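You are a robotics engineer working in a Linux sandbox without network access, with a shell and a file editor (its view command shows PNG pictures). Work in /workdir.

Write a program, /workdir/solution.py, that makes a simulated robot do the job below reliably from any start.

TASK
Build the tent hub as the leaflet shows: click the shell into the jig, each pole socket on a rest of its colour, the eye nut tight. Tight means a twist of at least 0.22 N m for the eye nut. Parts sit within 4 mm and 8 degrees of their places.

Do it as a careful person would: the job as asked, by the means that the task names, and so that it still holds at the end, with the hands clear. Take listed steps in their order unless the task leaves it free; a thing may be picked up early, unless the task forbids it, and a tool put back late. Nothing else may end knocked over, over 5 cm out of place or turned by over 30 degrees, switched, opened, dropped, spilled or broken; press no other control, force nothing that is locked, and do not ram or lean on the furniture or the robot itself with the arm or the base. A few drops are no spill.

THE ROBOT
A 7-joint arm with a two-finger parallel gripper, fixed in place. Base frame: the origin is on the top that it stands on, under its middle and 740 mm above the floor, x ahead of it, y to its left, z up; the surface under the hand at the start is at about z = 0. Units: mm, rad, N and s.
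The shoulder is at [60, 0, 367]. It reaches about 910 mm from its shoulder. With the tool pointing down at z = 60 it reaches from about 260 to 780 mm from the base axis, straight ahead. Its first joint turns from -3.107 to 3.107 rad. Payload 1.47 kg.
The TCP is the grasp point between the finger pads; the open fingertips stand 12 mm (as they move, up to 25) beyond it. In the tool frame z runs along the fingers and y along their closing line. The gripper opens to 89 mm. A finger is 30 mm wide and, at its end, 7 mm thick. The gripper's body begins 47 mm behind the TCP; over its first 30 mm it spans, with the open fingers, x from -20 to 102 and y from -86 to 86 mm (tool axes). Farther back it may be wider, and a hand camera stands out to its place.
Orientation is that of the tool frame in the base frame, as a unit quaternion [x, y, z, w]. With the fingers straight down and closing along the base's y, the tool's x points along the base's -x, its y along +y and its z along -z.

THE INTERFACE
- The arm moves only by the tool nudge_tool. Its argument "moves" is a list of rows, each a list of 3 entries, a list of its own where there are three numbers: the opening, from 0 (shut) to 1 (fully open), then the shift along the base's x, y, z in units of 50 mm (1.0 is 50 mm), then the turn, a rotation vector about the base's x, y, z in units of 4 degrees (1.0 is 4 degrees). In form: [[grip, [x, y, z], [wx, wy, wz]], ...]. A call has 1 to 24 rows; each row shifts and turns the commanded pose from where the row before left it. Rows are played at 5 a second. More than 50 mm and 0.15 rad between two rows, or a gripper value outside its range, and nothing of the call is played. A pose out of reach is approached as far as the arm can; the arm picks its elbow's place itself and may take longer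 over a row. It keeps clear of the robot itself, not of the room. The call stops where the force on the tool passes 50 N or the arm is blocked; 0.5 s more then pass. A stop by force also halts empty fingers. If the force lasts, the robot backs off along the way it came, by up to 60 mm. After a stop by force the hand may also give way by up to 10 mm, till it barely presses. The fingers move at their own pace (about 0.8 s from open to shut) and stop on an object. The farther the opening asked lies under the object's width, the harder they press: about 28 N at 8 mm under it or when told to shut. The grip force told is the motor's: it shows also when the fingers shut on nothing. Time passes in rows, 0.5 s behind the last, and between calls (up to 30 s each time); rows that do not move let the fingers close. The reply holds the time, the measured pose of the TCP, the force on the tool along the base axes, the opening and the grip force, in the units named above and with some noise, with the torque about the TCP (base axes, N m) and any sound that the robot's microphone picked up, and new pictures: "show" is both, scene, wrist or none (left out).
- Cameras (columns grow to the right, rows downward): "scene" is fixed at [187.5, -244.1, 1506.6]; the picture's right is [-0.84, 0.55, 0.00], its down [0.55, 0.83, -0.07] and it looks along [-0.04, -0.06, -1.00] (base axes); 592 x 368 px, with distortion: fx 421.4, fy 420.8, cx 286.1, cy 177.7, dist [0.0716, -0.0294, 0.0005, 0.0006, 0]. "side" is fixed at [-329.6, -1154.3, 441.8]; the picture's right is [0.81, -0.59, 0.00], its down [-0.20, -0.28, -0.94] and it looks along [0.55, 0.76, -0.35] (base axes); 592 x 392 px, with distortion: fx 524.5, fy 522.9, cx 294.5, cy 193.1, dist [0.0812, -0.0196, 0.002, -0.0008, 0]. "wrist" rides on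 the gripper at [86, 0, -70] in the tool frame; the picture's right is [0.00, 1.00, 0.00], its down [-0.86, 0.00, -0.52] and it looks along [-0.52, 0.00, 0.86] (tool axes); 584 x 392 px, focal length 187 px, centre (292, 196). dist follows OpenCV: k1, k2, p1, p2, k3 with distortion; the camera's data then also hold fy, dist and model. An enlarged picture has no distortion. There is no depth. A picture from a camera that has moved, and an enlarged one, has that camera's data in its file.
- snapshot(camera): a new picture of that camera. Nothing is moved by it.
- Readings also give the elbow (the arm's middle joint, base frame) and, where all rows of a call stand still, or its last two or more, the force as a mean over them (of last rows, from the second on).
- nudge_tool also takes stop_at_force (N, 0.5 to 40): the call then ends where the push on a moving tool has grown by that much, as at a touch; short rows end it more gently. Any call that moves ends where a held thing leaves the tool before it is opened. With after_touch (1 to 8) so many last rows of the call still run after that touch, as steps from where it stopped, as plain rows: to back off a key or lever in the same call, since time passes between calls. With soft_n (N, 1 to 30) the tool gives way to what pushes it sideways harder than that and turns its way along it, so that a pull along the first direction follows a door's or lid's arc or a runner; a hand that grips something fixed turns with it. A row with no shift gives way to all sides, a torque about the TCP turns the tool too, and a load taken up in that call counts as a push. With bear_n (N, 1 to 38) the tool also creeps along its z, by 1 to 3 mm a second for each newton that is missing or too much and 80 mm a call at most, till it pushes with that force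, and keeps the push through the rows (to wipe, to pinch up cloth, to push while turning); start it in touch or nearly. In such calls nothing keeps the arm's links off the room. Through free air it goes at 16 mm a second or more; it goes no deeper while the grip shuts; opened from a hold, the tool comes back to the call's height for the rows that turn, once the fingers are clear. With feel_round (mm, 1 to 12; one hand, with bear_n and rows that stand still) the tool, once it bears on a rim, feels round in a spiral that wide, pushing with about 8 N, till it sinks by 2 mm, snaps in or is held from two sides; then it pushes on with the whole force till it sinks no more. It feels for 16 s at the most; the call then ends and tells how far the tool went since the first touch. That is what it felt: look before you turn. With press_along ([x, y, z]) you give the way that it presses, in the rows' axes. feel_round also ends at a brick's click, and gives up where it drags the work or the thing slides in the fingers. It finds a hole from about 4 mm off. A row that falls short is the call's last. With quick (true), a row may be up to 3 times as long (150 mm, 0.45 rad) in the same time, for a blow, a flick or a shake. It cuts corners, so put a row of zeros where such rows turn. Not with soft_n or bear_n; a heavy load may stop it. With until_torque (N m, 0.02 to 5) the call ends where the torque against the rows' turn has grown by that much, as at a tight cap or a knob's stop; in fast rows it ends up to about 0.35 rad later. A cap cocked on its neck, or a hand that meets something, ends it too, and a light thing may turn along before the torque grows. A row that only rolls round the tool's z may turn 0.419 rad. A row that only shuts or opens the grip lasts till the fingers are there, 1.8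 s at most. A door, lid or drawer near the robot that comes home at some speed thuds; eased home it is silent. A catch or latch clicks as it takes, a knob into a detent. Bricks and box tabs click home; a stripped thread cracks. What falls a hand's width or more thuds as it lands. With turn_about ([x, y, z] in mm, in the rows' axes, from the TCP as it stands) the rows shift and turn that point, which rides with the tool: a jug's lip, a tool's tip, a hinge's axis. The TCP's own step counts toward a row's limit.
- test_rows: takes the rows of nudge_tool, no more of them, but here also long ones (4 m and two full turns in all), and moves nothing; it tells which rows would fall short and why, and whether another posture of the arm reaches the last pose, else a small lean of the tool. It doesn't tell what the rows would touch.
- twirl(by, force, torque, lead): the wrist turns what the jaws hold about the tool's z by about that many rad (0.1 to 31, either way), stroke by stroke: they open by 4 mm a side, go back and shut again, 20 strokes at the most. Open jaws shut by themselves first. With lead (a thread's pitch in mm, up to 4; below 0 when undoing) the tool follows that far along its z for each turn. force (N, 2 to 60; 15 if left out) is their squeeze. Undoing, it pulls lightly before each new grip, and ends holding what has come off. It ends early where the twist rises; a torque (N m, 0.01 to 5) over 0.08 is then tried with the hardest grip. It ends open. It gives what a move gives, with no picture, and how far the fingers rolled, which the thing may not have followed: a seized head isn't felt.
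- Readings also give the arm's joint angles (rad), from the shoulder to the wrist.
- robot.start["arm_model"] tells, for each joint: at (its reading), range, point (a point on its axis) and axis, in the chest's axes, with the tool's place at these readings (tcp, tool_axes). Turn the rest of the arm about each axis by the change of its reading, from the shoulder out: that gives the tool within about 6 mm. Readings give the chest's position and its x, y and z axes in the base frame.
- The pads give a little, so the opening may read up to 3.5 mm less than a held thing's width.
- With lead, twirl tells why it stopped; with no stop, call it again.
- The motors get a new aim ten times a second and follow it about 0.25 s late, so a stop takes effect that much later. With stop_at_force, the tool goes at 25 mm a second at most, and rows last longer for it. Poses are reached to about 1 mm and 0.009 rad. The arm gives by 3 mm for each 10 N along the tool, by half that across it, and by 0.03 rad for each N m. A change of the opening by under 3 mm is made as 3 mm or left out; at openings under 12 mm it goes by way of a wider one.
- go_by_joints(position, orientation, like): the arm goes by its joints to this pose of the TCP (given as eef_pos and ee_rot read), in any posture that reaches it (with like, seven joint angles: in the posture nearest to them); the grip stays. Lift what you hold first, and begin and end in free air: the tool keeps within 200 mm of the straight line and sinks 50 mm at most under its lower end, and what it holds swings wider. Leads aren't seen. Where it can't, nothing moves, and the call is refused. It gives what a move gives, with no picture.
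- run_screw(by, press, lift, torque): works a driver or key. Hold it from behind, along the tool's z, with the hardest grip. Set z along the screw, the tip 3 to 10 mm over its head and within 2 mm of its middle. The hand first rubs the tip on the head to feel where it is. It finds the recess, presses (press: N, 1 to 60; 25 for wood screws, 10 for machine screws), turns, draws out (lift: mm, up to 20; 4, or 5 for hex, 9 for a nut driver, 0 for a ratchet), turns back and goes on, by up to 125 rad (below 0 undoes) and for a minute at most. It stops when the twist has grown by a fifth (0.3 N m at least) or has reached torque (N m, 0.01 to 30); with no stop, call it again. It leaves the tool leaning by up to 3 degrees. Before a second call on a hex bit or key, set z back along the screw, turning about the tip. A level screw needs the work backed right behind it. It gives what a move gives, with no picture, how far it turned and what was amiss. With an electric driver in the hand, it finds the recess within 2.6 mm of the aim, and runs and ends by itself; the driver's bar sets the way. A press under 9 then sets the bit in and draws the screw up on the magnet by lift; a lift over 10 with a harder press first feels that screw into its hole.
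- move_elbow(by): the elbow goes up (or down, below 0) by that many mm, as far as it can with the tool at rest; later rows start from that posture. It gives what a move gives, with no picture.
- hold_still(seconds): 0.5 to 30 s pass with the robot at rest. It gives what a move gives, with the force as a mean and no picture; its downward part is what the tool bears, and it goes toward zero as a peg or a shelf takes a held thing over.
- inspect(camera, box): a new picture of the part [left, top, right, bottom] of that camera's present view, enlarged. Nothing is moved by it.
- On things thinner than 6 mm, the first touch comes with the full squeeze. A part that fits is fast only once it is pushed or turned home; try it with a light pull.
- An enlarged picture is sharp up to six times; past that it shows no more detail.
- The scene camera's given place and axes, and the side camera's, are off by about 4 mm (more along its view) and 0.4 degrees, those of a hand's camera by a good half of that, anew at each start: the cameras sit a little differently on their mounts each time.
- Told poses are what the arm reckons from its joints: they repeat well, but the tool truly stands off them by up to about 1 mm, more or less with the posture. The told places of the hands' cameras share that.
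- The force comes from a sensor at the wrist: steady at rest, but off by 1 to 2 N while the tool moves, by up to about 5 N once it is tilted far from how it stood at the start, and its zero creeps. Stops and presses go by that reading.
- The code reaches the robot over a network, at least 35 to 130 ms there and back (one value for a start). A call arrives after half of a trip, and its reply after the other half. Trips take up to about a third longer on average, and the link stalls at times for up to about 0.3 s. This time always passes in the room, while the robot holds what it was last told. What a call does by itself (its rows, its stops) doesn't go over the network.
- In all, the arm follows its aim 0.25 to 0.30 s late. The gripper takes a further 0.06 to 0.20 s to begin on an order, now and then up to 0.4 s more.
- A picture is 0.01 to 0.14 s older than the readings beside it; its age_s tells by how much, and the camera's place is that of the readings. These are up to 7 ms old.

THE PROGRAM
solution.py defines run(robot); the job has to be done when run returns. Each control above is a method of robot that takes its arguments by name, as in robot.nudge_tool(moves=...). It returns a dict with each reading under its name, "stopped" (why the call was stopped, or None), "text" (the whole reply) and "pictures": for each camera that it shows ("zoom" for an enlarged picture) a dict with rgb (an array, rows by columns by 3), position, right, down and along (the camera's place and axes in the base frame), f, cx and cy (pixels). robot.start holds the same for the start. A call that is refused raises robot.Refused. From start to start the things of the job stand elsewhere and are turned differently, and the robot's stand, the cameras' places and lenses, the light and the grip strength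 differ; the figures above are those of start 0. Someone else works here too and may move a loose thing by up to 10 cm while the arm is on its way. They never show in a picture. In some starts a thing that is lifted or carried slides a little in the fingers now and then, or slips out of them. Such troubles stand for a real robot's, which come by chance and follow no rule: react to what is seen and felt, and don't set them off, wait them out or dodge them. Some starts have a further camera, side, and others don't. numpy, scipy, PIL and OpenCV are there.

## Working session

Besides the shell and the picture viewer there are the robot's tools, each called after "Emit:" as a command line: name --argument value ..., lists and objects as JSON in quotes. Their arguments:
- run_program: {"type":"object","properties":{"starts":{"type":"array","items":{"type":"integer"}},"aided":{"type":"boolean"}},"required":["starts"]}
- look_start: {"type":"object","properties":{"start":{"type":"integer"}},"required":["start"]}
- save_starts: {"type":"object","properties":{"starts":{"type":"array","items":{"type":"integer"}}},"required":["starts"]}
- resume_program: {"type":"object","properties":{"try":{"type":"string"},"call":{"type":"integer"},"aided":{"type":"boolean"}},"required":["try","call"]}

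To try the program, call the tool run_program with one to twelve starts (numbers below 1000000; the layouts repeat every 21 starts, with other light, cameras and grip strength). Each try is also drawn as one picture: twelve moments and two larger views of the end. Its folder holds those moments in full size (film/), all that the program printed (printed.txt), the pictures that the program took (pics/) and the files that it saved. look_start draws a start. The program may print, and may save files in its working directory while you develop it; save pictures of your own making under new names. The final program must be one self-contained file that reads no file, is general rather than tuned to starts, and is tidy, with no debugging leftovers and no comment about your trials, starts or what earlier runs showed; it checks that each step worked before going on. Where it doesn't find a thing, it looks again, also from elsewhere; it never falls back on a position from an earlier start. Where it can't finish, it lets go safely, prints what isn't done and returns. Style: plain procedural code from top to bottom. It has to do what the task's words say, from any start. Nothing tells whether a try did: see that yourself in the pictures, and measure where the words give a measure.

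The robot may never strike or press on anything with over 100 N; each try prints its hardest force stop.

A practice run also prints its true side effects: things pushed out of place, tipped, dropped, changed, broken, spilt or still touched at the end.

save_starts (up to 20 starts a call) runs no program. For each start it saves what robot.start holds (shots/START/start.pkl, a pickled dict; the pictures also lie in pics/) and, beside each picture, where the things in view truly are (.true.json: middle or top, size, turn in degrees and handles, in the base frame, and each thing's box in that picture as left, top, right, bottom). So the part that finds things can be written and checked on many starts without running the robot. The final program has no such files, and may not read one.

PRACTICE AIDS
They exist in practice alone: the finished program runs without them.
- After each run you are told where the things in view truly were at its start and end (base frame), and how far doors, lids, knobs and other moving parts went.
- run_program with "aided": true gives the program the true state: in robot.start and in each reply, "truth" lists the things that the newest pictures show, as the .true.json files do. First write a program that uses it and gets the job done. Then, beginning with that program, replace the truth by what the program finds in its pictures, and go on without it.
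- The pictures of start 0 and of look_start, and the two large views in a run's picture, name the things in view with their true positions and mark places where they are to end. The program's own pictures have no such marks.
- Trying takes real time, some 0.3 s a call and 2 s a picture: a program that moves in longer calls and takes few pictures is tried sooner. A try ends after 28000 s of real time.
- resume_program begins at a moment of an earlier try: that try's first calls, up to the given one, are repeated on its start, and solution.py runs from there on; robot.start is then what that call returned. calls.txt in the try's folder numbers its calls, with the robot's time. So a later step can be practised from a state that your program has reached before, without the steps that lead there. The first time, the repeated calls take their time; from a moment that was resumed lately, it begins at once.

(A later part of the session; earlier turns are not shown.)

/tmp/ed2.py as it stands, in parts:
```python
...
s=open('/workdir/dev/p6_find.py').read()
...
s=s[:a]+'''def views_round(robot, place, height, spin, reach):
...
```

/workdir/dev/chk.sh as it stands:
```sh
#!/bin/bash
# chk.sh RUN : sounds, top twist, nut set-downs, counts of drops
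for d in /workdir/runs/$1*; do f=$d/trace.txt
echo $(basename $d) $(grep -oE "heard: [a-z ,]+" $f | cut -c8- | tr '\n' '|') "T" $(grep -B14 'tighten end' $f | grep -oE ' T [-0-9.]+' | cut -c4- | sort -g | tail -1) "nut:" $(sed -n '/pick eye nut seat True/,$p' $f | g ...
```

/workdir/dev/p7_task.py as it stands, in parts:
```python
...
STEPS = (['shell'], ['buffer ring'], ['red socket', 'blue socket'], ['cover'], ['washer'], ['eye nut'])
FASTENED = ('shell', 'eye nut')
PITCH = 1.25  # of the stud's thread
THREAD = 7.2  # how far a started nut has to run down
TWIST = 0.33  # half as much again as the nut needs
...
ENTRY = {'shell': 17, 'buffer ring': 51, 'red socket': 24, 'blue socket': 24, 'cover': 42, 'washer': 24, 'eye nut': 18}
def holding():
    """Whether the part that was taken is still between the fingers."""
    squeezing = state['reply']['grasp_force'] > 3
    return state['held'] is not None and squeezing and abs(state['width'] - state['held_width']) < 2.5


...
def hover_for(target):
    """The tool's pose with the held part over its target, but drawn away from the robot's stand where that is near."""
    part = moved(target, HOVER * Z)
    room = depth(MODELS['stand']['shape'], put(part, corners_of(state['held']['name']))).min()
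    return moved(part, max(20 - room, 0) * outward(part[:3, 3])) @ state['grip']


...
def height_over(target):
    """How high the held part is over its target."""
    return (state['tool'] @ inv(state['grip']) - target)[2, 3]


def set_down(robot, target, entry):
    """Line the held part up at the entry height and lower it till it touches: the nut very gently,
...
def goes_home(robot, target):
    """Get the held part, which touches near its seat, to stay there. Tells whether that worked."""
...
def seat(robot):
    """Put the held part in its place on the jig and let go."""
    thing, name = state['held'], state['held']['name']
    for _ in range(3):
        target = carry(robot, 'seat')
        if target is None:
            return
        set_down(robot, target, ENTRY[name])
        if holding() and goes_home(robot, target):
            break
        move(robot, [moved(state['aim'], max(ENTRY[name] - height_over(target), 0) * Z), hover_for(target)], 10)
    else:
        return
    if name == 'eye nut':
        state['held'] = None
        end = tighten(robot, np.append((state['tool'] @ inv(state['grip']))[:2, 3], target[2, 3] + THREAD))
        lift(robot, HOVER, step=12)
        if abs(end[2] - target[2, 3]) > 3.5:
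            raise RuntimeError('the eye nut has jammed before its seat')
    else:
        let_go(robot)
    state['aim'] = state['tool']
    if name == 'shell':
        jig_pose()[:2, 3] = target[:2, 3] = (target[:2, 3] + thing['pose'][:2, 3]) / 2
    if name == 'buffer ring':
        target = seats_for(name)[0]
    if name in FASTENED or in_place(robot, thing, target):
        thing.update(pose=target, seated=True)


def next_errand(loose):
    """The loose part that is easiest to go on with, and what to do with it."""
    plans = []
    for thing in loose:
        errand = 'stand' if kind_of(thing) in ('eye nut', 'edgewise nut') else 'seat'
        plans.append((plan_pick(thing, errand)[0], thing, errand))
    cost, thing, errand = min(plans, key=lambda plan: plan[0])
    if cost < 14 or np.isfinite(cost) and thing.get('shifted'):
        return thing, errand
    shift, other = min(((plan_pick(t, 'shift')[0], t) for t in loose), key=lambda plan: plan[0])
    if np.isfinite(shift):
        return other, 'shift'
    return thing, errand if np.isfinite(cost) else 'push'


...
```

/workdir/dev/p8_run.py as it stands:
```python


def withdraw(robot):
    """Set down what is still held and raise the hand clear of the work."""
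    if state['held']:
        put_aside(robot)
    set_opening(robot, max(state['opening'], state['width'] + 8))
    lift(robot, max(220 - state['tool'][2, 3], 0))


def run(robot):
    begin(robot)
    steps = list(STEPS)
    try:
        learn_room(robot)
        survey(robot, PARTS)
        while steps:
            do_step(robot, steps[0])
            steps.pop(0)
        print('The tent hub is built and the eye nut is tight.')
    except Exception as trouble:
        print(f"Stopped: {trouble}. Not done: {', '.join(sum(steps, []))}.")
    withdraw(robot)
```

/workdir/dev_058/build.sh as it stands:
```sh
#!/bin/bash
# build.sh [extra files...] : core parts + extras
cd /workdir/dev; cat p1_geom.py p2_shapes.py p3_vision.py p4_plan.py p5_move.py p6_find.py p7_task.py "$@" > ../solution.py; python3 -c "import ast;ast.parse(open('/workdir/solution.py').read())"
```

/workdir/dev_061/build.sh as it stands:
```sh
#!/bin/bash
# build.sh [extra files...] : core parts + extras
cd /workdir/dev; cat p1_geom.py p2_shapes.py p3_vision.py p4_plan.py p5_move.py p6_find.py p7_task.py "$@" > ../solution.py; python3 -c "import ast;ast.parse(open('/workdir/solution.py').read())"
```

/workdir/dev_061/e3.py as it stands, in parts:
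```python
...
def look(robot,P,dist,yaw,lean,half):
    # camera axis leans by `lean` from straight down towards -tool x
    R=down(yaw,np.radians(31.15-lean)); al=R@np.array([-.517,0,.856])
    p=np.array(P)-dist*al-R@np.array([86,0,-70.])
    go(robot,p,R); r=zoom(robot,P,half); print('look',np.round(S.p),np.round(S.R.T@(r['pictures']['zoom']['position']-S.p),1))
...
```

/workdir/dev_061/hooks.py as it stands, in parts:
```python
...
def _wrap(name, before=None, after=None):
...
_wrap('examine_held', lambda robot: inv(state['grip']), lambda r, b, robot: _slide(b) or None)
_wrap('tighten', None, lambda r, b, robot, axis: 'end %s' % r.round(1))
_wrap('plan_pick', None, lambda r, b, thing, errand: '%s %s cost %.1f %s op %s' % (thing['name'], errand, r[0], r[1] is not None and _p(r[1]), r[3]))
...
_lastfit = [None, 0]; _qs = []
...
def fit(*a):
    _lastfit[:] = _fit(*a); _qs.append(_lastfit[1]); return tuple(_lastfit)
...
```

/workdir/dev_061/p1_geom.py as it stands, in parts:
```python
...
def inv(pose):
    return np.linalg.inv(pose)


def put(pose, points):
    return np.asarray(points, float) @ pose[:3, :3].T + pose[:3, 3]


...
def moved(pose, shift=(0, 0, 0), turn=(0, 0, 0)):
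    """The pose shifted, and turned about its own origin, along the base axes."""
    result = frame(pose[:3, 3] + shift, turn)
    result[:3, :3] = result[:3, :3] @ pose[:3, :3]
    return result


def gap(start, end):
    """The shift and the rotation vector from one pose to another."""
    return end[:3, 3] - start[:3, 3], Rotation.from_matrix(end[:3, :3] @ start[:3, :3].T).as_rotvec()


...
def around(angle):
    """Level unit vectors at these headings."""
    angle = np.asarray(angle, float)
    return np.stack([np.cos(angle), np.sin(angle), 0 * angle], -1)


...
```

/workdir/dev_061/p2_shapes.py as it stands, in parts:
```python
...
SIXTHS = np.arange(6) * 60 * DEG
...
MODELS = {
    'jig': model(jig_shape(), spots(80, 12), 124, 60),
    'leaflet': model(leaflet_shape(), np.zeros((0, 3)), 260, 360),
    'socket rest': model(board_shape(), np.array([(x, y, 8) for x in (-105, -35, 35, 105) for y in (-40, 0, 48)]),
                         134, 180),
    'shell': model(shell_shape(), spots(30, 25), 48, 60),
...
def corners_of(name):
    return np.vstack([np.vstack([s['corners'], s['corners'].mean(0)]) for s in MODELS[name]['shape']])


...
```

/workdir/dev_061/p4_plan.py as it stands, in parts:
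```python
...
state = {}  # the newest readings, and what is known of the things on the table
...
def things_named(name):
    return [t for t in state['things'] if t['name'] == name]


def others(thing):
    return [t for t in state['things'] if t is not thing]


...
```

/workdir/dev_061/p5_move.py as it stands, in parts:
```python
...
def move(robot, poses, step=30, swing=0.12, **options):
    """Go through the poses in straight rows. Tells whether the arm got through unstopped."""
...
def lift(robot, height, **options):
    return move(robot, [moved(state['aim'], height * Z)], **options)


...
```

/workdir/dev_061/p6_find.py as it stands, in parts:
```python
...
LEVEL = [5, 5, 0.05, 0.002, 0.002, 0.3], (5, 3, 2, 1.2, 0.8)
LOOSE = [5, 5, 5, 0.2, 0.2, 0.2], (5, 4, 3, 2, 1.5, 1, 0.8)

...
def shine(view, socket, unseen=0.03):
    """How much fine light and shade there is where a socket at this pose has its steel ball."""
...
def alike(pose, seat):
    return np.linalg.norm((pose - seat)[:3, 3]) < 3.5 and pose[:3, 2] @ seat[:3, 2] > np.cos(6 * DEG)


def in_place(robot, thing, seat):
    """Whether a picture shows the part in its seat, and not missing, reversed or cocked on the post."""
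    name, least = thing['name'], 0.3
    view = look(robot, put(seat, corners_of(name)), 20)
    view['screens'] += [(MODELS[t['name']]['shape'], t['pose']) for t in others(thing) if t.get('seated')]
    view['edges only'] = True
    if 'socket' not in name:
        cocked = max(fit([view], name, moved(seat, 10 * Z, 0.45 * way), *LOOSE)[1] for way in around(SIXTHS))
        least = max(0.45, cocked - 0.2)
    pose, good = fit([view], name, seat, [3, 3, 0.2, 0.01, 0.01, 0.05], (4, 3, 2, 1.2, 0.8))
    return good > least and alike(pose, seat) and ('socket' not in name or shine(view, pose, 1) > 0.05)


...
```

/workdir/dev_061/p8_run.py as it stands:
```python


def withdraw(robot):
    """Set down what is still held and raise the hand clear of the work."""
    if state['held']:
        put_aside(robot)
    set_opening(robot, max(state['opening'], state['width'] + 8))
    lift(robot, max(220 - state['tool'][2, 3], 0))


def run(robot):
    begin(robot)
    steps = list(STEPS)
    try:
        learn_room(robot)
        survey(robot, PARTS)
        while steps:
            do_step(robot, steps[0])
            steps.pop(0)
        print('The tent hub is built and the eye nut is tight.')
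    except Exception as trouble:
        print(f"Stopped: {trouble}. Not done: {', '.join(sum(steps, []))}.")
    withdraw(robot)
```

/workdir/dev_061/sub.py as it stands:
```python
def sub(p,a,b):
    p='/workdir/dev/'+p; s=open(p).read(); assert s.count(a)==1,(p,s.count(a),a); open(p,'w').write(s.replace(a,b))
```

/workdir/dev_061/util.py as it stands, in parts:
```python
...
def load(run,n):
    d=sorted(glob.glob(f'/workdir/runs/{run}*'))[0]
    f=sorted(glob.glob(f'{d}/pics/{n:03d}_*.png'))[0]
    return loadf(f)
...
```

```bash
cd /workdir; sed -n '281,335p' dev/p4_plan.py; grep -n "def route" -A45 dev/p4_plan.py; grep -n "refused" dev/p*.py
```

```text
def targets_for(thing, errand):
    """The part's poses for an errand, their costs and the room around them. The errand is to 'seat' it,
    to 'stand' it up on the table or to 'shift' it to a free spot."""
    name = thing['name']
    if errand == 'seat':
        poses = spun(seats_for(name), {'shell': 60, 'red socket': 5, 'blue socket': 5}.get(name, 15))
        poses[:, 2, 3] += 8.5 * (name == 'buffer ring')
        return poses, np.zeros(len(poses)), room_near(poses[:, :3, 3].mean(0), 1, others(thing))
    attitudes = [(resting_pose(thing), 0)]
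    if errand == 'stand':
        attitudes = [(frame(12 * abs(np.sin(lean)) * Z, lean * X), 12 * abs(lean))
                     for lean in np.arange(-12, 13, 6) * DEG]
    poses, costs = map(np.array, zip(*[(frame(spot, turn * DEG * Z) @ attitude, cost + 0.3 * rank)
                                       for rank, spot in enumerate(free_spots(thing))
                                       for attitude, cost in attitudes for turn in range(0, 360, 20)]))
    if kind_of(thing) == 'eye nut' and errand == 'shift':
        pointing = (poses[:, :3, 2] * outward(poses[:, :3, 3])).sum(1)
        costs += 20 * (1 - np.abs(pointing)) + np.abs(radius(poses[:, :3, 3]) - 520 + 90 * pointing) / 40
    return poses, costs, room_near(poses[:, :3, 3].mean(0), 2.5, others(thing))


def resting_pose(thing):
    """The part as it would rest on the table at the origin, with the same side up."""
    lying = MODELS[thing['name']]['lying']
    up = thing['pose'][2, :3]
    if kind_of(thing) == 'standing nut':
        return np.eye(4)
    if kind_of(thing) == 'edgewise nut':
        return frame([0, 25, 12], 77 * DEG * X) @ frame(turn=np.sign(up[0]) * np.pi / 2 * Z)
    if 'socket' in thing['name']:
        return lying @ frame(turn=(np.pi - heading(up)) * Z)
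    return lying @ frame(turn=np.pi * Z * (up @ lying[2, :3] < 0))


def set_down_choices(width, grip, targets, spare=0):
    """Where the part, held with the tool at this pose in its own axes, can be let go:
    (cost, its pose, joint angles), the best first."""
    poses, costs, room = targets
    tools = poses @ grip
    keep = np.flatnonzero((tools[:, 2, 2] < -0.3) & (np.abs(tools[:, 2, 1]) < 0.35))
    costs = costs + 6 * (1 + tools[:, 2, 2]) + 30 * tools[:, 2, 1] ** 2
    return [(cost, poses[keep[i]], joints)
            for cost, i, joints in rated(tools[keep], costs[keep], room, width + 7, spare)]


def plan_pick(thing, errand):
    """The best grip on the part with which the errand can be done: (cost, tool pose, joint angles, opening)."""
    name, picks = kind_of(thing), []
    room, targets = room_near(thing['pose'][:3, 3], 1, others(thing)), targets_for(thing, errand)
    for extra, penalty in ((12, 0), (6.5, 1.5)):
        opening = GRIPS[name][0] + extra
        poses, costs = grips_on(thing, opening)
        costs += tried_before(poses) - 1.5 * close_to(poses, moved(state['tool'], -HOVER * Z), 0.28, 25)
        picks += [(cost + penalty, poses[i], joints, opening) for cost, i, joints in rated(poses, costs, room, opening)]
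    best, tried = (np.inf, None, None, None), []
165:def route(goal, joints, load):
166-    """A low way to the goal: straight up, across in legs that the joints run, and straight down. Gives the
167-    poses of these three parts, or None. The load is points in the tool's axes."""
168-    start, things = state['tool'], others(state['held'])
169-    room, open_room = (room_near((start[:3, 3] + goal[:3, 3]) / 2, 4, some)
170-                       for some in (things, [t for t in things if t['name'] != 'stand']))
171-    near = radius(np.array([start[:3, 3], goal[:3, 3]])).min() < 320
172-    exits = [(0, 0), (70, 0), (130, 0), (70, 1), (130, 1)] if near else [(0, 0)]
173-    options = product((0, 15, 30, 45, 60, 80, 100, 125, 150, 180, 220, 270, 330), exits, (0, -90, 70, -190))
174-    for rise, (out, low), bend in sorted(options,
175-                                         key=lambda option: option[0] + 0.2 * option[1][0] + 0.6 * abs(option[2])):
176-        ways = np.array([way_out(pose, min(start[2, 3], goal[2, 3]) + rise, out, low) for pose in (start, goal)])
177-        straight = np.linspace(ways[:, :2], ways[:, 1:], 12)
178-        slides = np.vstack(straight[:, :, 1 - low])
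179-        if min(hand_clearance(room, slides, state['width'], -3).min(),
180-               clearance(open_room, put_all(slides, load), 5).min(),
181-               depth(MODELS['stand']['shape'], put_all(straight.reshape(-1, 4, 4)[2:], load)).min() - 3) < 0:
182-            continue
183-        angles, costs = postures(np.vstack([ways[:, 2], ways[:, 1]]), [state['joints'], joints] * 2)
184-        if np.isinf(costs[1::2]).any() or np.isinf(costs[::2]).any() and np.abs(ways[0, 2] - start).max() > 1:
185-            continue
186-        poses, angles, costs = legs_between(ways[:, 2], angles[:2], bend)
187-        path = np.vstack([np.linspace(a, b, 30) for a, b in zip(angles, angles[1:])])
188-        across = arm_at(path)[0]
189-        if np.isfinite(costs[1:]).all() and min(hand_clearance(room, across, state['width'], 10).min(),
190-                                                arm_clearance(path).min(),
191-                                                clearance(room, put_all(across, load), 14).min()) > 0:
192-            return ways[0, 1:], list(zip(poses[1:], angles[1:])), ways[1, 1::-1]
193-    return None
194-
195-
196-# ---------------------------------------------------------------- choosing grips and places
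197-
198-# Width between the pads, height of the grip on the part, and how far below that the fingers may reach.
199-GRIPS = {'shell': (13.8, 42, 9), 'buffer ring': (36, 13, 4.5), 'cover': (38, 12, 6), 'washer': (29.8, 5.5, 4),
200-         'red socket': (17.8, 9, 7), 'blue socket': (17.8, 9, 7), 'eye nut': (38.8, 32, 5.8),
201-         'edgewise nut': (8, 32, 14), 'standing nut': (8, 32, 11)}
202-# How high the lower faces of the parts round the shell's post lie over the jig's underside.
203-STACK = {'shell': 4.2, 'buffer ring': 18.2, 'cover': 36.2, 'washer': 53.7, 'eye nut': 61.4}
204-
205-
206-def kind_of(thing):
207-    """The part's name, but another for the eye nut where its eye does not lie flat."""
208-    across, _, along = thing['pose'][2, :3] * (thing['name'] == 'eye nut')
209-    return 'standing nut' if along > 0.9 else 'edgewise nut' if abs(across) > 0.7 else thing['name']
210-
dev/p4_plan.py:135:    for refused in state['refused']:
dev/p4_plan.py:136:        costs[close_to(poses, refused, 0.15, 70)] = np.inf
dev/p5_move.py:61:        state['refused'].append(goal)
dev/p5_move.py:71:            state['refused'].append(goal)
dev/p7_task.py:414:                 held=None, refused=[], tried=[], doubted=[], lost={}, table=[],
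```

```bash
cd /workdir; for d in runs/05* runs/06*; do [ -f $d/trace.txt ] || continue; awk -v d=$(basename $d) 'BEGIN{cp="start"} /^CHECKPOINT/ {cp=$3} /REFUSED/ {r[cp]++} /route NONE/ {n[cp]++} END {s=""; for (k in r) s=s" REF:"k"="r[k]; for (k in n) if (k!="start") s=s" NONE:"k"="n[k]; if (s!="") print d s}' $d/trace.txt; done; sed -n '100,163p' dev/p4_plan.py; python3 -c "
import pickle;s=pickle.load(open('shots/0/start.pkl','rb'));print(s['arm_model'])" | head -c 900
```

```text
050_start89 REF:start=1
050_start91 REF:start=1
053_start101 REF:eye=3
053_start102 NONE:blue=1
053_start98 REF:red=2
058_start110 REF:start=1
058_start112 REF:start=1
058_start119 REF:red=4
061_start131 REF:start=1
061_start133 REF:start=1
063_start152 REF:start=1
066_start154 REF:start=1
066_start157 REF:red=1
066_start161 REF:red=2 REF:eye=5
066_start162 REF:blue=4
    for thing in state['things']:
        if thing['name'] in ('leaflet', 'shell'):
            room = np.minimum(room, depth(MODELS[thing['name']]['shape'], put(inv(thing['pose']), points)))
    return room.min(1) - 70


def outward(place):
    return unit((place - SHOULDER) * [1, 1, 0])


def radius(places):
    return np.linalg.norm((places - SHOULDER)[..., :2], axis=-1)


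def things_named(name):
    return [t for t in state['things'] if t['name'] == name]


def others(thing):
    return [t for t in state['things'] if t is not thing]


def close_to(poses, pose, angle, distance):
    return np.abs((poses - pose)[:, :3] / [angle, angle, angle, distance]).max((1, 2)) < 1


def tried_before(poses):
    """A cost for tool poses that are much like those of earlier grips and pushes."""
    return 4 * sum(close_to(poses, pose, 0.2, 10) for pose in state['tried'])


def rated(poses, costs, room, width, spare=0):
    """Tool poses that are clear and in reach, as (cost, index, joints), the cheapest first."""
    free = hand_clearance(room, poses, width, spare)
    costs = costs + np.where(free < 0, np.inf, 3 / (1 + free.clip(0) / 1.5))
    for refused in state['refused']:
        costs[close_to(poses, refused, 0.15, 70)] = np.inf
    keep = np.flatnonzero(np.isfinite(costs))
    if not len(keep):
        return []
    joints, strain = postures(poses[keep])
    strain = np.maximum(strain, postures(poses[keep] + (frame(HOVER * Z) - np.eye(4)), joints)[1])
    costs = costs[keep] + strain + np.where(arm_clearance(joints) < 0, np.inf, 0)
    return [(costs[i], keep[i], joints[i]) for i in np.argsort(costs) if np.isfinite(costs[i])]


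def legs_between(ends, angles, bend):
    """Poses and joint angles from one end to the other, bent outward by so much, and so close together
    that the tool keeps its height between them."""
    bow = np.abs(arm_at(angles.mean(0)[None])[0][0] - ends.mean(0))[:3, 3] @ [0.15, 0.15, 1]
    angles = np.linspace(*angles, max(int(np.sqrt(bow / 35)) + 2, 4 if bend else 2))
    poses = arm_at(angles)[0]
    poses[:, 2, 3] = np.linspace(*ends[:, 2, 3], len(poses))
    poses[:, :3, 3] += bend * np.sin(np.linspace(0, np.pi, len(poses)))[:, None] * outward(poses[:, :3, 3])
    poses[[0, -1]] = ends
    return poses, *postures(poses, angles)


def way_out(pose, height, out, low):
    """The corners of a way from the pose up to the height and, if it is near the robot, so far outward.
    With low, the outward part comes first."""
    up, away = max(height - pose[2, 3], 0) * Z, out * (radius(pose[:3, 3]) < 320) * outward(pose[:3, 3])
    return np.array([pose, moved(pose, away if low else up), moved(pose, up + away)])

{'at': [-1.03969, -0.20455, 0.07645, 2.4398, 0.01937, 0.90495, 2.1656], 'range': [[-3.05433, 3.05433], [-2.02458, 2.05949], [-3.05433, 3.05433], [-0.05236, 3.15905], [-3.05433, 3.05433], [-1.65806, 3.10669], [-3.05433, 3.05433]], 'point': [[60.0, 0.0, 0.0], [60.0, 0.0, 0.0], [29.9, 51.3, 286.9], [59.3, 9.1, 297.6], [238.1, -253.0, 147.2], [238.1, -253.0, 147.2], [280.7, -316.1, 50.3]], 'axis': [[0.0, 0.0, 1.0], [0.8622, 0.5065, 0.0], [-0.1029, 0.1751, 0.9792], [0.8218, 0.5696, -0.0155], [0.4404, -0.6522, -0.6171], [0.8286, 0.5598, -0.0003], [0.0002, -0.0009, -1.0]], 'slides': [False, False, False, False, False, False, False], 'tcp': [280.7, -316.2, -99.5], 'tool_axes': [[-1.0, 0.0006, -0.0002], [0.0006, 1.0, -0.0009], [0.0002, -0.0009, -1.0]]}
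```

```bash
cd /workdir; for d in 053_start101 058_start119 066_start162 053_start98; do echo == $d; grep -B4 -A2 "REFUSED" runs/$d/trace.txt | grep -v "^--" | cut -c1-150 | head -14; done
```

```text
== 053_start101
357 nudge 11 {'stop_at_force': 4} t675 [ 396.7 -347.4   25.4] F [-1.2, 1.1, 2.3] T -0.02 w 50.9 0.1   
358 nudge 1  t677 [ 397.2 -348.5   26.2] F [-1.3, -0.9, 4.1] T -0.01 w 38.1 28.0   mean force: [-0.64, -0.27, 3.63]
359 nudge 4  t678 [ 396.6 -347.4   59.2] F [-0.6, 0.4, -1.6] T -0.04 w 38.1 28.1   
  > pick eye nut stand True (4.7s)
360 go_by_joints REFUSED it found no way there; nothing moved
360 nudge 1  t680 [ 396.3 -347.    73.9] F [-0.1, 0.4, -1.5] T 0.02 w 38.1 28.2   
361 go_by_joints REFUSED it found no way there; nothing moved
361 go_by_joints REFUSED it found no way there; nothing moved
361 go_by   t682 [ 450.3 -354.4   82.4] F [0.0, 0.3, -1.3] T 0.01 w 38.1 27.6 [-0.83  0.8   0.06  1.58  0.07  1.11 -2.83]  
362 go_by   t684 [ 442.3 -357.4   90.4] F [0.1, 0.2, -1.4] T 0.0 w 38.1 28.5 [-0.65  0.51 -0.09  2.21  0.04  0.22 -2.74]  
== 058_start119
150 nudge 4  t269 [220.9  75.5  75.1] F [-0.6, -0.3, -0.5] T -0.01 w 18.3 17.5   
  > pick red socket seat True (2.9s)
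151 nudge 2  t271 [220.6  75.3 120.5] F [-1.1, -0.2, -0.6] T 0.03 w 18.3 17.6   
152 go_by   t274 [319.4  -0.6 120. ] F [-0.6, 0.0, -0.7] T 0.0 w 18.3 17.7 [-0.31 -0.18  0.37  2.97  0.09  0.38  1.03]  
153 go_by_joints REFUSED it found no way there; nothing moved
153 go_by_joints REFUSED it found no way there; nothing moved
153 go_by_joints REFUSED it found no way there; nothing moved
153 go_by_joints REFUSED it found no way there; nothing moved
153 go_by   t279 [ 720.8 -272.4  121.5] F [-0.2, -0.1, -0.7] T 0.0 w 18.3 17.8 [-0.03  0.96 -0.39  1.4  -0.2   0.54  0.97]  
154 nudge 1  t280 [ 719.8 -272.5   90.8] F [-0.9, 0.0, -1.2] T 0.04 w 18.3 17.2   
== 066_start162
190 nudge 1  t406 [ 394.6 -147.4   31.1] F [-1.1, 1.4, -0.1] T -0.07 w 18.0 18.5   mean force: [-1.18, 1.6, -0.33]
191 nudge 4  t407 [ 394.5 -147.    66.5] F [-1.2, 1.5, -1.1] T -0.07 w 18.0 17.7   
  > pick blue socket seat True (4.0s)
192 nudge 2  t409 [ 393.8 -146.3  111.6] F [-1.2, 1.6, -0.9] T -0.08 w 18.0 18.1   
193 go_by_joints REFUSED it found no way there; nothing moved
193 go_by_joints REFUSED it found no way there; nothing moved
193 go_by_joints REFUSED it found no way there; nothing moved
193 go_by_joints REFUSED it found no way there; nothing moved
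193 go_by   t413 [ 176.  -487.2   89. ] F [0.2, 0.3, -0.8] T -0.04 w 18.0 18.6 [-1.23  0.51 -0.08  2.48  0.05 -0.33  0.05]  
194 picture 53 wrist zoom 2.3
== 053_start98
143 nudge 4  t341 [220.4  78.2  74.8] F [0.0, 0.0, -0.5] T 0.0 w 18.2 18.5   
  > pick red socket seat True (3.3s)
144 nudge 2  t343 [219.7  78.  120.3] F [0.2, -0.3, -0.6] T -0.02 w 18.2 18.7   
145 go_by   t345 [314.8   2.4 119.4] F [-0.4, 0.1, -0.6] T 0.0 w 18.2 18.3 [-0.36 -0.19  0.44  2.97  0.12  0.4   1.04]  
146 go_by_joints REFUSED it found no way there; nothing moved
146 nudge 4  t347 [384.6   2.5 118.9] F [-0.3, 0.0, -0.7] T 0.0 w 18.2 18.5   
147 go_by   t350 [355.2 -34.  113. ] F [-0.2, -0.4, -0.7] T 0.0 w 18.2 18.3 [-2.    0.19  1.72  2.88  0.01  0.28  1.68]  
148 go_by_joints REFUSED it found no way there; nothing moved
148 go_by   t353 [377.  -70.4 105.5] F [-0.4, 0.0, -0.8] T -0.02 w 18.2 18.1 [-0.89  0.12  0.45  2.75  1.45  0.53  1.14]  
149 picture 46 wrist zoom 3.6
```

```bash
cd /workdir; for d in 066_start162 066_start161 066_start157; do echo == $d; grep -E "go_by|CHECKPOINT|plan_pick|set_down" runs/$d/trace.txt | grep -m2 -B5 -A7 "REFUSED" | cut -c1-150 | uniq; done
```

```text
== 066_start162
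  > plan_pick blue socket seat cost 7.2 [ 394.8 -143.7   27.3] tilt 0.0 yaw -22.2 op 24.3 (1.3s)
CHECKPOINT handle blue socket call 183
  > plan_pick blue socket seat cost 7.2 [ 394.8 -143.7   27.3] tilt 0.0 yaw -22.2 op 24.3 (1.3s)
184 go_by   t394 [ 394.8 -144.5   85.8] F [-0.1, 0.0, 0.1] T 0.0 w 26.0 0.0 [-0.4   0.23 -0.    2.63  0.01  0.28 -0.03]  
  > plan_pick blue socket seat cost 9.0 [ 394.9 -146.3   31.6] tilt 28.0 yaw -25.0 op 24.3 (1.8s)
193 go_by_joints REFUSED it found no way there; nothing moved
193 go_by   t413 [ 176.  -487.2   89. ] F [0.2, 0.3, -0.8] T -0.04 w 18.0 18.6 [-1.23  0.51 -0.08  2.48  0.05 -0.33  0.05]  
  > set_down left 0.3 part [ 175.4 -476.5    9.3] tilt 89.9 yaw -79.9 target [ 175.3 -476.7    9. ] tilt 90.0 yaw -80.0 (0.0s)
  > plan_pick blue socket seat cost 2.8 [ 176.3 -481.4   27.6] tilt 0.0 yaw -79.9 op 29.8 (1.3s)
CHECKPOINT handle blue socket call 199
  > plan_pick blue socket seat cost 2.8 [ 176.3 -481.4   27.6] tilt 0.0 yaw -79.9 op 29.8 (1.3s)
== 066_start161
CHECKPOINT handle red socket call 144
  > plan_pick red socket seat cost 6.8 [219.3  78.9  39.6] tilt 28.0 yaw 39.3 op 29.8 (1.3s)
145 go_by   t331 [219.9  78.5  97.5] F [-0.2, -0.4, 0.7] T -0.02 w 26.0 0.0 [ 0.42  0.02  0.11  2.85 -0.11  0.77 -0.06]  
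  > plan_pick red socket seat cost 5.3 [219.6  79.2  39.6] tilt 28.0 yaw 39.8 op 29.8 (1.4s)
155 go_by   t349 [319.9  19.4 119. ] F [0.2, 0.0, -0.3] T 0.0 w 17.9 18.0 [-0.23 -0.18  0.37  2.98  0.13  0.34  1.07]  
156 go_by_joints REFUSED it found no way there; nothing moved
156 go_by   t352 [376.6 -69.2 105.9] F [0.9, 0.3, -1.1] T 0.03 w 17.9 17.8 [-0.56  0.08  0.19  2.78  1.59  0.48  1.05]  
  > set_down left 0.5 part [384.8 -59.9  26.6] tilt 88.8 yaw -165.0 target [384.9 -59.8  26. ] tilt 88.5 yaw -165.0 (0.0s)
  > plan_pick blue socket seat cost 2.6 [322.  236.   27.3] tilt 0.0 yaw 105.5 op 29.8 (1.2s)
  > plan_pick blue socket seat cost 2.6 [368.2 134.9  27.2] tilt 0.0 yaw 59.5 op 29.8 (1.3s)
  > plan_pick blue socket seat cost 5.7 [ 97.6 262.2  31.5] tilt 28.0 yaw 119.5 op 29.8 (0.7s)
  > plan_pick blue socket seat cost 2.6 [286.1 361.4  27.3] tilt 0.0 yaw 118.3 op 29.8 (1.0s)
CHECKPOINT handle blue socket call 164
== 066_start157
CHECKPOINT handle red socket call 101
  > plan_pick red socket seat cost 7.4 [203.1  97.1  39.5] tilt 28.0 yaw 59.8 op 29.8 (1.2s)
103 go_by   t214 [201.7  97.7 112.3] F [0.8, 0.3, -0.5] T -0.02 w 30.1 0.1 [ 0.86 -0.09 -0.12  2.89 -0.21  0.82 -0.12]  
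  > plan_pick red socket seat cost 6.1 [207.4 104.1  39.5] tilt 35.0 yaw 59.8 op 29.8 (1.5s)
113 go_by   t231 [352.7  46.8 119.6] F [0.0, 0.1, -0.7] T 0.02 w 18.0 18.4 [-0.24 -0.05  0.41  2.83  0.06  0.41  0.95]  
114 go_by_joints REFUSED it found no way there; nothing moved
114 go_by   t234 [391.8 -34.8 113.5] F [-0.2, 0.1, -0.2] T 0.0 w 18.0 18.3 [-1.46  0.13  1.28  2.83  0.22  0.18  1.4 ]  
115 go_by   t236 [ 443.7 -135.1  106.6] F [0.0, 1.6, 0.1] T -0.14 w 18.0 18.1 [-1.6   0.63  0.91  2.78 -0.24 -0.36  2.25]  
  > set_down left 1.1 part [ 457.7 -132.    27.1] tilt 88.5 yaw -164.8 target [ 457.4 -132.1   26. ] tilt 88.5 yaw -165.0 (0.0s)
  > plan_pick blue socket seat cost 5.6 [240.1  80.2  39.1] tilt 21.0 yaw 59.9 op 29.8 (1.2s)
  > plan_pick blue socket seat cost 12.6 [183.2 131.9  42.8] tilt 36.2 yaw 66.5 op 29.8 (1.0s)
  > plan_pick blue socket seat cost 2.6 [393.5 172.8  27.3] tilt 0.0 yaw -58.6 op 29.8 (1.2s)
  > plan_pick blue socket seat cost 2.7 [483.9  77.1  27.3] tilt 0.0 yaw -102.2 op 29.8 (1.2s)
```

```bash
cd /workdir/dev; python3 - <<'E'
from sub import sub
sub('p6_find.py', '''def in_place(robot, thing, seat):
    """Whether a picture shows the part in its seat, and not missing, reversed or cocked on the post."""
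    name, least = thing['name'], 0.3
    view = look(robot, put(seat, corners_of(name)), 20)
    view['screens'] += [(MODELS[t['name']]['shape'], t['pose']) for t in others(thing) if t.get('seated')]
    view['edges only'] = True
    if 'socket' not in name:
        cocked = max(fit([view], name, moved(seat, 10 * Z, 0.45 * way), *LOOSE)[1] for way in around(SIXTHS))
        least = max(0.45, cocked - 0.2)
    pose, good = fit([view], name, seat, [3, 3, 0.2, 0.01, 0.01, 0.05], (4, 3, 2, 1.2, 0.8))
    return good > least and alike(pose, seat) and ('socket' not in name or shine(view, pose, 1) > 0.05)
''', '''def look_at_seat(robot, thing, seat):
    """A view of a part's seat, in which the other seated parts hide what lies behind them."""
    view = look(robot, put(seat, corners_of(thing['name'])), 20)
    view['screens'] += [(MODELS[t['name']]['shape'], t['pose']) for t in others(thing) if t.get('seated')]
    view['edges only'] = True
    return view


def in_place(robot, thing, seat):
    """Whether a picture shows the part in its seat, and not missing, reversed or cocked on the post."""
    name, least, view = thing['name'], 0.3, look_at_seat(robot, thing, seat)
    if 'socket' not in name:
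        cocked = max(fit([view], name, moved(seat, 10 * Z, 0.45 * way), *LOOSE)[1] for way in around(SIXTHS))
        least = max(0.45, cocked - 0.2)
    pose, good = fit([view], name, seat, *SEATED)
    return good > least and alike(pose, seat) and ('socket' not in name or shine(view, pose, 1) > 0.05)


def stud_offset(robot):
    """How far off its reckoned place the stud is in the arm's present posture, as the cover round it shows."""
    cover = things_named('cover')[0]
    view = look_at_seat(robot, cover, cover['pose'])
    view['screens'].append((MODELS[state['held']['name']]['shape'], state['tool'] @ inv(state['grip'])))
    pose, good = fit([view], 'cover', cover['pose'], *SEATED)
    return (good > 0.4 and alike(pose, cover['pose'])) * (pose - cover['pose'])[:3, 3] * [1, 1, 0]
''')
sub('p6_find.py', '''LOOSE = [5, 5, 5, 0.2''', '''SEATED = [3, 3, 0.2, 0.01, 0.01, 0.05], (4, 3, 2, 1.2, 0.8)
LOOSE = [5, 5, 5, 0.2''')
sub('p7_task.py', '''        set_down(robot, target, ENTRY[name])
        if holding() and goes_home(robot, target):
            break
        move(robot, [moved(state['aim'], max(ENTRY[name] - height_over(target), 0) * Z), hover_for(target)], 10)
''', '''        set_down(robot, moved(target, stud_offset(robot)) if name in ON_STUD else target, ENTRY[name])
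        if holding() and goes_home(robot, target):
            break
        lift(robot, max(ENTRY[name] - height_over(target), 0), step=10)
        move(robot, [moved(state['aim'], gap(state['aim'], hover_for(target))[0])], 10)
''')
sub('p7_task.py', '''FASTENED = ('shell', 'eye nut')
''', '''FASTENED = ('shell', 'eye nut')
ON_STUD = ('washer', 'eye nut')
''')
sub('p7_task.py', '''        return thing, errand
    shift, other =''', '''        return thing, errand
    if np.isinf(cost):
        state['refused'].clear()
    shift, other =''')
sub('hooks.py', '''_wrap('tighten',''', '''_wrap('stud_offset', None, lambda r, b, robot: '%s q %.2f' % (r.round(1), _lastfit[1]))
_wrap('tighten',''')
E
grep -n "def moved" -A6 p1_geom.py; grep -n "def gap" -A5 p1_geom.py; grep CHECKPOINT ../runs/066_start161/trace.txt | tail -5
cat > x31.py <<'E'
_st = start_thread
_n = [0]
def start_thread(robot):
    _n[0] += 1
    if _n[0] == 1: lift(robot, 7)
    return _st(robot)
E
cat x12.py >> x31.py
```

```text
41:def moved(pose, shift=(0, 0, 0), turn=(0, 0, 0)):
42-    """The pose shifted, and turned about its own origin, along the base axes."""
43-    result = frame(pose[:3, 3] + shift, turn)
44-    result[:3, :3] = result[:3, :3] @ pose[:3, :3]
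45-    return result
46-
47-
48:def gap(start, end):
49-    """The shift and the rotation vector from one pose to another."""
50-    return end[:3, 3] - start[:3, 3], Rotation.from_matrix(end[:3, :3] @ start[:3, :3].T).as_rotvec()
51-
52-
53-def heading(v):
CHECKPOINT handle eye nut call 301
CHECKPOINT handle eye nut call 304
CHECKPOINT handle eye nut call 321
CHECKPOINT handle eye nut call 338
CHECKPOINT handle eye nut call 374
```

```bash
cd /workdir/dev; grep -E "^(337|338|339) " ../runs/066_start161/trace.txt | cut -c1-80; sed -n '336,342p' ../runs/066_start161/calls.txt
```

```text
337 nudge 1  t678 [ 556.2 -298.2   38.6] F [-0.8, -0.3, 1.2] T 0.01 w 46.0 0.0  
338 nudge 5  t679 [ 555.5 -297.7   96. ] F [-0.6, -0.3, 1.0] T 0.0 w 46.0 0.0   
339 nudge 1  t682 [ 555.4 -297.6  110.6] F [-0.6, 0.0, 1.1] T 0.02 w 20.5 0.0   
336 676.2 s nudge_tool
337 677.5 s nudge_tool
338 679.2 s nudge_tool
339 681.6 s nudge_tool
340 683.8 s go_by_joints
341 684.7 s nudge_tool
342 685.5 s nudge_tool
```

```bash
cd /workdir/dev; echo "066_start161 338 338" > resume.txt; ./build.sh x31.py hooks.py
```

```text
(no output)
```

Emit:
resume_program --try "066_start161" --call 338

```text
start 161: the program ran to its end; ended at 1050 s after 181 calls; force stops 0; side effects: none; picture: runs/067_start161/film.png
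truly, at the start (base frame, mm): buffer ring middle [724.0, -282.0, 9.0], turned -167.0 degrees; blue pole socket middle [103.0, 261.0, 13.0], turned -56.0 degrees; blue pole socket middle [367.0, 130.0, 9.0], turned 60.0 degrees; blue pole socket middle [325.0, 231.0, 9.0], turned 106.0 degrees; blue pole socket middle [289.0, 357.0, 9.0], turned 118.0 degrees; red pole socket middle [246.0, -51.0, 9.0], turned 55.0 degrees; red pole socket middle [213.0, 72.0, 17.0], turned 40.0 degrees; hub cover middle [565.0, -374.0, 9.0], turned -142.0 degrees; thick washer middle [630.0, -234.0, 4.0], turned -97.0 degrees; hub shell middle [366.0, -267.0, 33.0], turned -106.0 degrees; eye nut middle [853.0, -186.0, 9.0], turned -155.0 degrees; leaflet middle [681.0, 60.0, 133.0], turned -38.0 degrees
truly, at the end (base frame, mm): buffer ring middle [452.0, -42.0, 26.0], turned -155.0 degrees; blue pole socket middle [472.0, 25.0, 26.0], turned 76.0 degrees; blue pole socket middle [501.0, -92.0, 26.0], turned -44.0 degrees; blue pole socket middle [520.0, -25.0, 26.0], turned 16.0 degrees; blue pole socket middle [404.0, 8.0, 26.0], turned 136.0 degrees; red pole socket middle [433.0, -109.0, 26.0], turned -104.0 degrees; red pole socket middle [385.0, -59.0, 26.0], turned -164.0 degrees; hub cover middle [453.0, -42.0, 45.0], turned -116.0 degrees; thick washer middle [452.0, -42.0, 58.0], turned -87.0 degrees; hub shell middle [453.0, -42.0, 38.0], turned -108.0 degrees; eye nut middle [453.0, -42.0, 88.0], turned 114.0 degrees; leaflet middle [681.0, 60.0, 133.0], turned -38.0 degrees; socket rest middle [178.0, 121.0, 9.0], turned -50.0 degrees
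resume ['066_start161', '338', '338'] 0.006000000000000005
done
```

```bash
cd /workdir; sed -n '/pick eye nut seat True/,$p' runs/067_start161/trace.txt | cut -c1-170 | head -58; grep -n heard runs/067_start161/trace.txt | cut -c1-200
```

```text
  > pick eye nut seat True (1.7s)
351 go_by   t706 [452.8 -41.9 165.9] F [-0.1, -0.4, -0.5] T 0.0 w 8.1 27.7 [-0.17  0.05  0.06  2.52 -0.    0.57 -2.46]  
352 picture 1 wrist zoom 3.6
  > examine_held eye nut True [ 0.4 -0.1 50.8] change [0.1 0.  4.5] turn [-0.1  0.   0. ] q [0.48 0.58 0.51 0.53] (0.3s)
353 picture 2 wrist zoom 3.4
  > stud_offset [ 0.1 -0.2  0. ] q 0.57 (0.1s)
354 nudge 1  t708 [452.4 -41.9 170.6] F [-0.1, 0.1, -0.5] T 0.0 w 8.1 27.6   
355 nudge 4 {'stop_at_force': 8} t710 [452.2 -42.4 129.9] F [-0.1, -0.2, -0.5] T 0.0 w 8.1 28.2   
356 nudge 1  t711 [452.5 -42.4 130.4] F [-0.2, 0.0, -0.4] T -0.01 w 8.1 27.9   
357 nudge 24 {'stop_at_force': 2} t715 [452.6 -42.2 121.7] F [-1.3, 1.0, -0.8] T 0.0 w 8.1 28.2  stopped in row 16: the force on the tool changed by as much  
  > set_down left 9.3 part [451.5 -42.1  70.7] tilt 0.1 yaw 135.2 target [451.6 -42.2  61.4] tilt 0.0 yaw 135.0 (0.0s)
358 nudge 1  t716 [452.9 -42.2 128.8] F [-0.2, -0.4, -0.3] T 0.0 w 8.1 27.8   heard: pop
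359 nudge 1  t717 [453.  -42.3 127.2] F [-0.1, -0.1, -0.3] T -0.01 w 8.1 28.0   
360 nudge 6 {'until_torque': 0.15} t719 [452.4 -42.4 126.4] F [0.0, 0.2, -0.3] T 0.0 w 8.1 27.6   
361 nudge 6 {'until_torque': 0.15} t721 [452.4 -42.3 126.1] F [-0.4, -0.1, -0.1] T -0.01 w 8.1 28.3   
362 nudge 6 {'until_torque': 0.15} t723 [452.1 -42.1 125.7] F [-0.3, 0.0, -0.3] T -0.01 w 8.1 28.4   
363 nudge 6 {'until_torque': 0.15} t725 [452.  -41.5 125.3] F [-0.5, 0.0, -0.5] T -0.01 w 8.1 28.2   
364 nudge 6 {'until_torque': 0.15} t728 [451.8 -41.6 124.9] F [-0.1, 0.1, 0.0] T -0.01 w 8.1 27.7   
365 nudge 6 {'until_torque': 0.15} t730 [452.3 -41.4 124.8] F [0.3, 0.0, -0.2] T 0.0 w 8.1 27.7   
366 nudge 1  t731 [452.6 -42.4 125.3] F [0.6, -0.6, -0.4] T 0.0 w 8.1 28.1   
367 nudge 1  t731 [452.7 -42.3 125.5] F [0.1, 0.1, -0.3] T -0.01 w 8.1 27.8   
368 nudge 1  t732 [452.8 -42.2 126.3] F [0.0, -0.2, -0.8] T -0.01 w 8.1 28.1   
369 nudge 1  t733 [452.7 -42.3 127. ] F [-0.2, 0.0, -0.6] T -0.01 w 8.1 27.7   
370 nudge 1  t734 [452.6 -42.1 130. ] F [-0.4, 0.1, -0.4] T 0.0 w 8.1 28.1   
371 nudge 5  t736 [453.3 -42.6 170.3] F [0.0, 0.1, -0.6] T 0.0 w 8.1 27.8   
372 go_by   t742 [452.5 -42.4 170.7] F [-0.1, 0.5, -0.7] T -0.01 w 8.1 27.7 [ 0.22  0.04 -0.32  2.52  0.02  0.59 -2.49]  
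373 picture 3 wrist zoom 3.8
  > examine_held eye nut True [ 0.4 -0.  50.9] change [0.1 0.  0. ] turn [-0.  0.  0.] q [0.52 0.58 0.57 0.55] (0.3s)
374 picture 4 wrist zoom 3.4
  > stud_offset [ 0.  -0.2  0. ] q 0.54 (0.1s)
375 nudge 1  t744 [452.5 -42.5 170.7] F [-0.1, 0.1, -0.5] T 0.0 w 8.1 28.4   
376 nudge 4 {'stop_at_force': 8} t746 [452.8 -42.3 130.4] F [-0.2, -0.1, -0.5] T 0.0 w 8.1 28.1   
377 nudge 24 {'stop_at_force': 2} t750 [452.2 -42.5 122.9] F [-0.9, 0.3, -1.0] T -0.01 w 8.1 27.6  stopped in row 14: the force on the tool changed by as much  
  > set_down left 10.4 part [451.  -42.2  71.8] tilt 0.3 yaw 134.9 target [451.5 -42.2  61.4] tilt 0.0 yaw 135.0 (0.0s)
378 nudge 1  t750 [452.3 -42.5 122.9] F [-0.8, 0.2, 0.1] T -0.01 w 8.1 27.8   
379 nudge 6 {'until_torque': 0.15} t752 [452.8 -42.1 122.3] F [-1.5, 0.5, 3.7] T 0.03 w 8.1 27.5   
380 nudge 6 {'until_torque': 0.15} t754 [452.4 -42.1 122.2] F [-0.4, 0.4, 0.4] T -0.01 w 8.1 28.0   
381 nudge 6 {'until_torque': 0.15} t756 [452.1 -42.3 122.3] F [0.4, 0.6, 0.6] T 0.0 w 8.1 27.5   
382 nudge 6 {'until_torque': 0.15} t758 [452.1 -42.1 122. ] F [0.2, -0.6, 3.7] T 0.03 w 8.1 27.4   
383 nudge 6 {'until_torque': 0.15} t760 [452.1 -42.1 121.9] F [0.5, 0.1, 0.2] T 0.0 w 8.1 27.5   
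384 nudge 6 {'until_torque': 0.15} t762 [452.2 -41.8 121.6] F [-0.1, 0.1, 0.6] T 0.0 w 8.1 27.8   
385 nudge 1  t762 [452.2 -41.8 121.6] F [0.3, 0.1, 0.1] T -0.01 w 8.1 28.1   
386 nudge 1  t763 [452.3 -41.4 121.7] F [-0.5, -0.7, -2.1] T 0.02 w 8.1 28.0   
387 nudge 1  t764 [452.1 -41.7 121.7] F [-0.9, -0.9, -2.7] T 0.02 w 8.1 27.8   
388 nudge 1  t765 [452.3 -41.7 121.6] F [-0.8, -0.3, -0.2] T 0.0 w 8.1 27.2   
389 nudge 1  t767 [453.  -41.4 122.1] F [0.0, 0.2, 0.5] T 0.0 w 52.0 0.0   mean force: [-0.19, 0.02, 0.21]
390 nudge 24  t772 [452.4 -41.8 115.3] F [-0.2, -0.1, 0.5] T -0.01 w 52.0 0.0   
391 nudge 1  t773 [452.6 -41.8 115.4] F [-0.1, 0.1, 0.5] T 0.0 w 52.0 0.1   
392 nudge 1  t774 [452.6 -41.8 115.4] F [-0.3, 0.0, 0.2] T 0.0 w 12.9 0.0   mean force: [-0.12, 0.06, 0.41]
393 nudge 12 {'until_torque': 0.1} t778 [452.7 -42.  115.3] F [-0.1, -0.3, 0.3] T 0.02 w 13.1 0.9   
394 nudge 12 {'until_torque': 0.1} t781 [452.6 -42.2 115.2] F [-0.4, 0.0, 0.4] T 0.03 w 13.1 0.8   
395 nudge 12 {'until_torque': 0.1} t784 [452.3 -42.3 114.1] F [-0.6, 0.0, 0.3] T 0.03 w 13.1 1.5   
396 nudge 12 {'until_torque': 0.1} t787 [452.4 -41.9 114. ] F [-0.8, 0.4, 0.5] T 0.03 w 13.1 1.2   
397 nudge 2  t788 [452.8 -41.4 114. ] F [-0.2, -0.3, 0.5] T 0.0 w 12.9 0.0   
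398 nudge 1  t789 [452.8 -41.4 114. ] F [-0.2, 0.1, 0.2] T 0.0 w 52.0 0.0   mean force: [-0.21, 0.0, 0.23]
399 nudge 24  t795 [452.7 -41.8 114.7] F [-0.3, 0.2, 0.6] T 0.0 w 52.0 0.1   
400 nudge 1  t796 [452.4 -42.  114.6] F [-0.3, 0.1, 0.2] T 0.0 w 52.0 0.0   
401 nudge 1  t797 [452.4 -42.  114.6] F [-0.2, -0.2, 0.2] T 0.0 w 12.9 0.0   mean force: [-0.33, 0.03, 0.28]
29:358 nudge 1  t716 [452.9 -42.2 128.8] F [-0.2, -0.4, -0.3] T 0.0 w 8.1 27.8   heard: pop
190:516 nudge 1  t1046 [451.8 -41.2 107.7] F [-4.8, 1.2, 27.0] T 0.15 w 8.1 28.3   heard: snap
```

```bash
cd /workdir/dev; ./build.sh p8_run.py hooks.py
```

```text
(no output)
```

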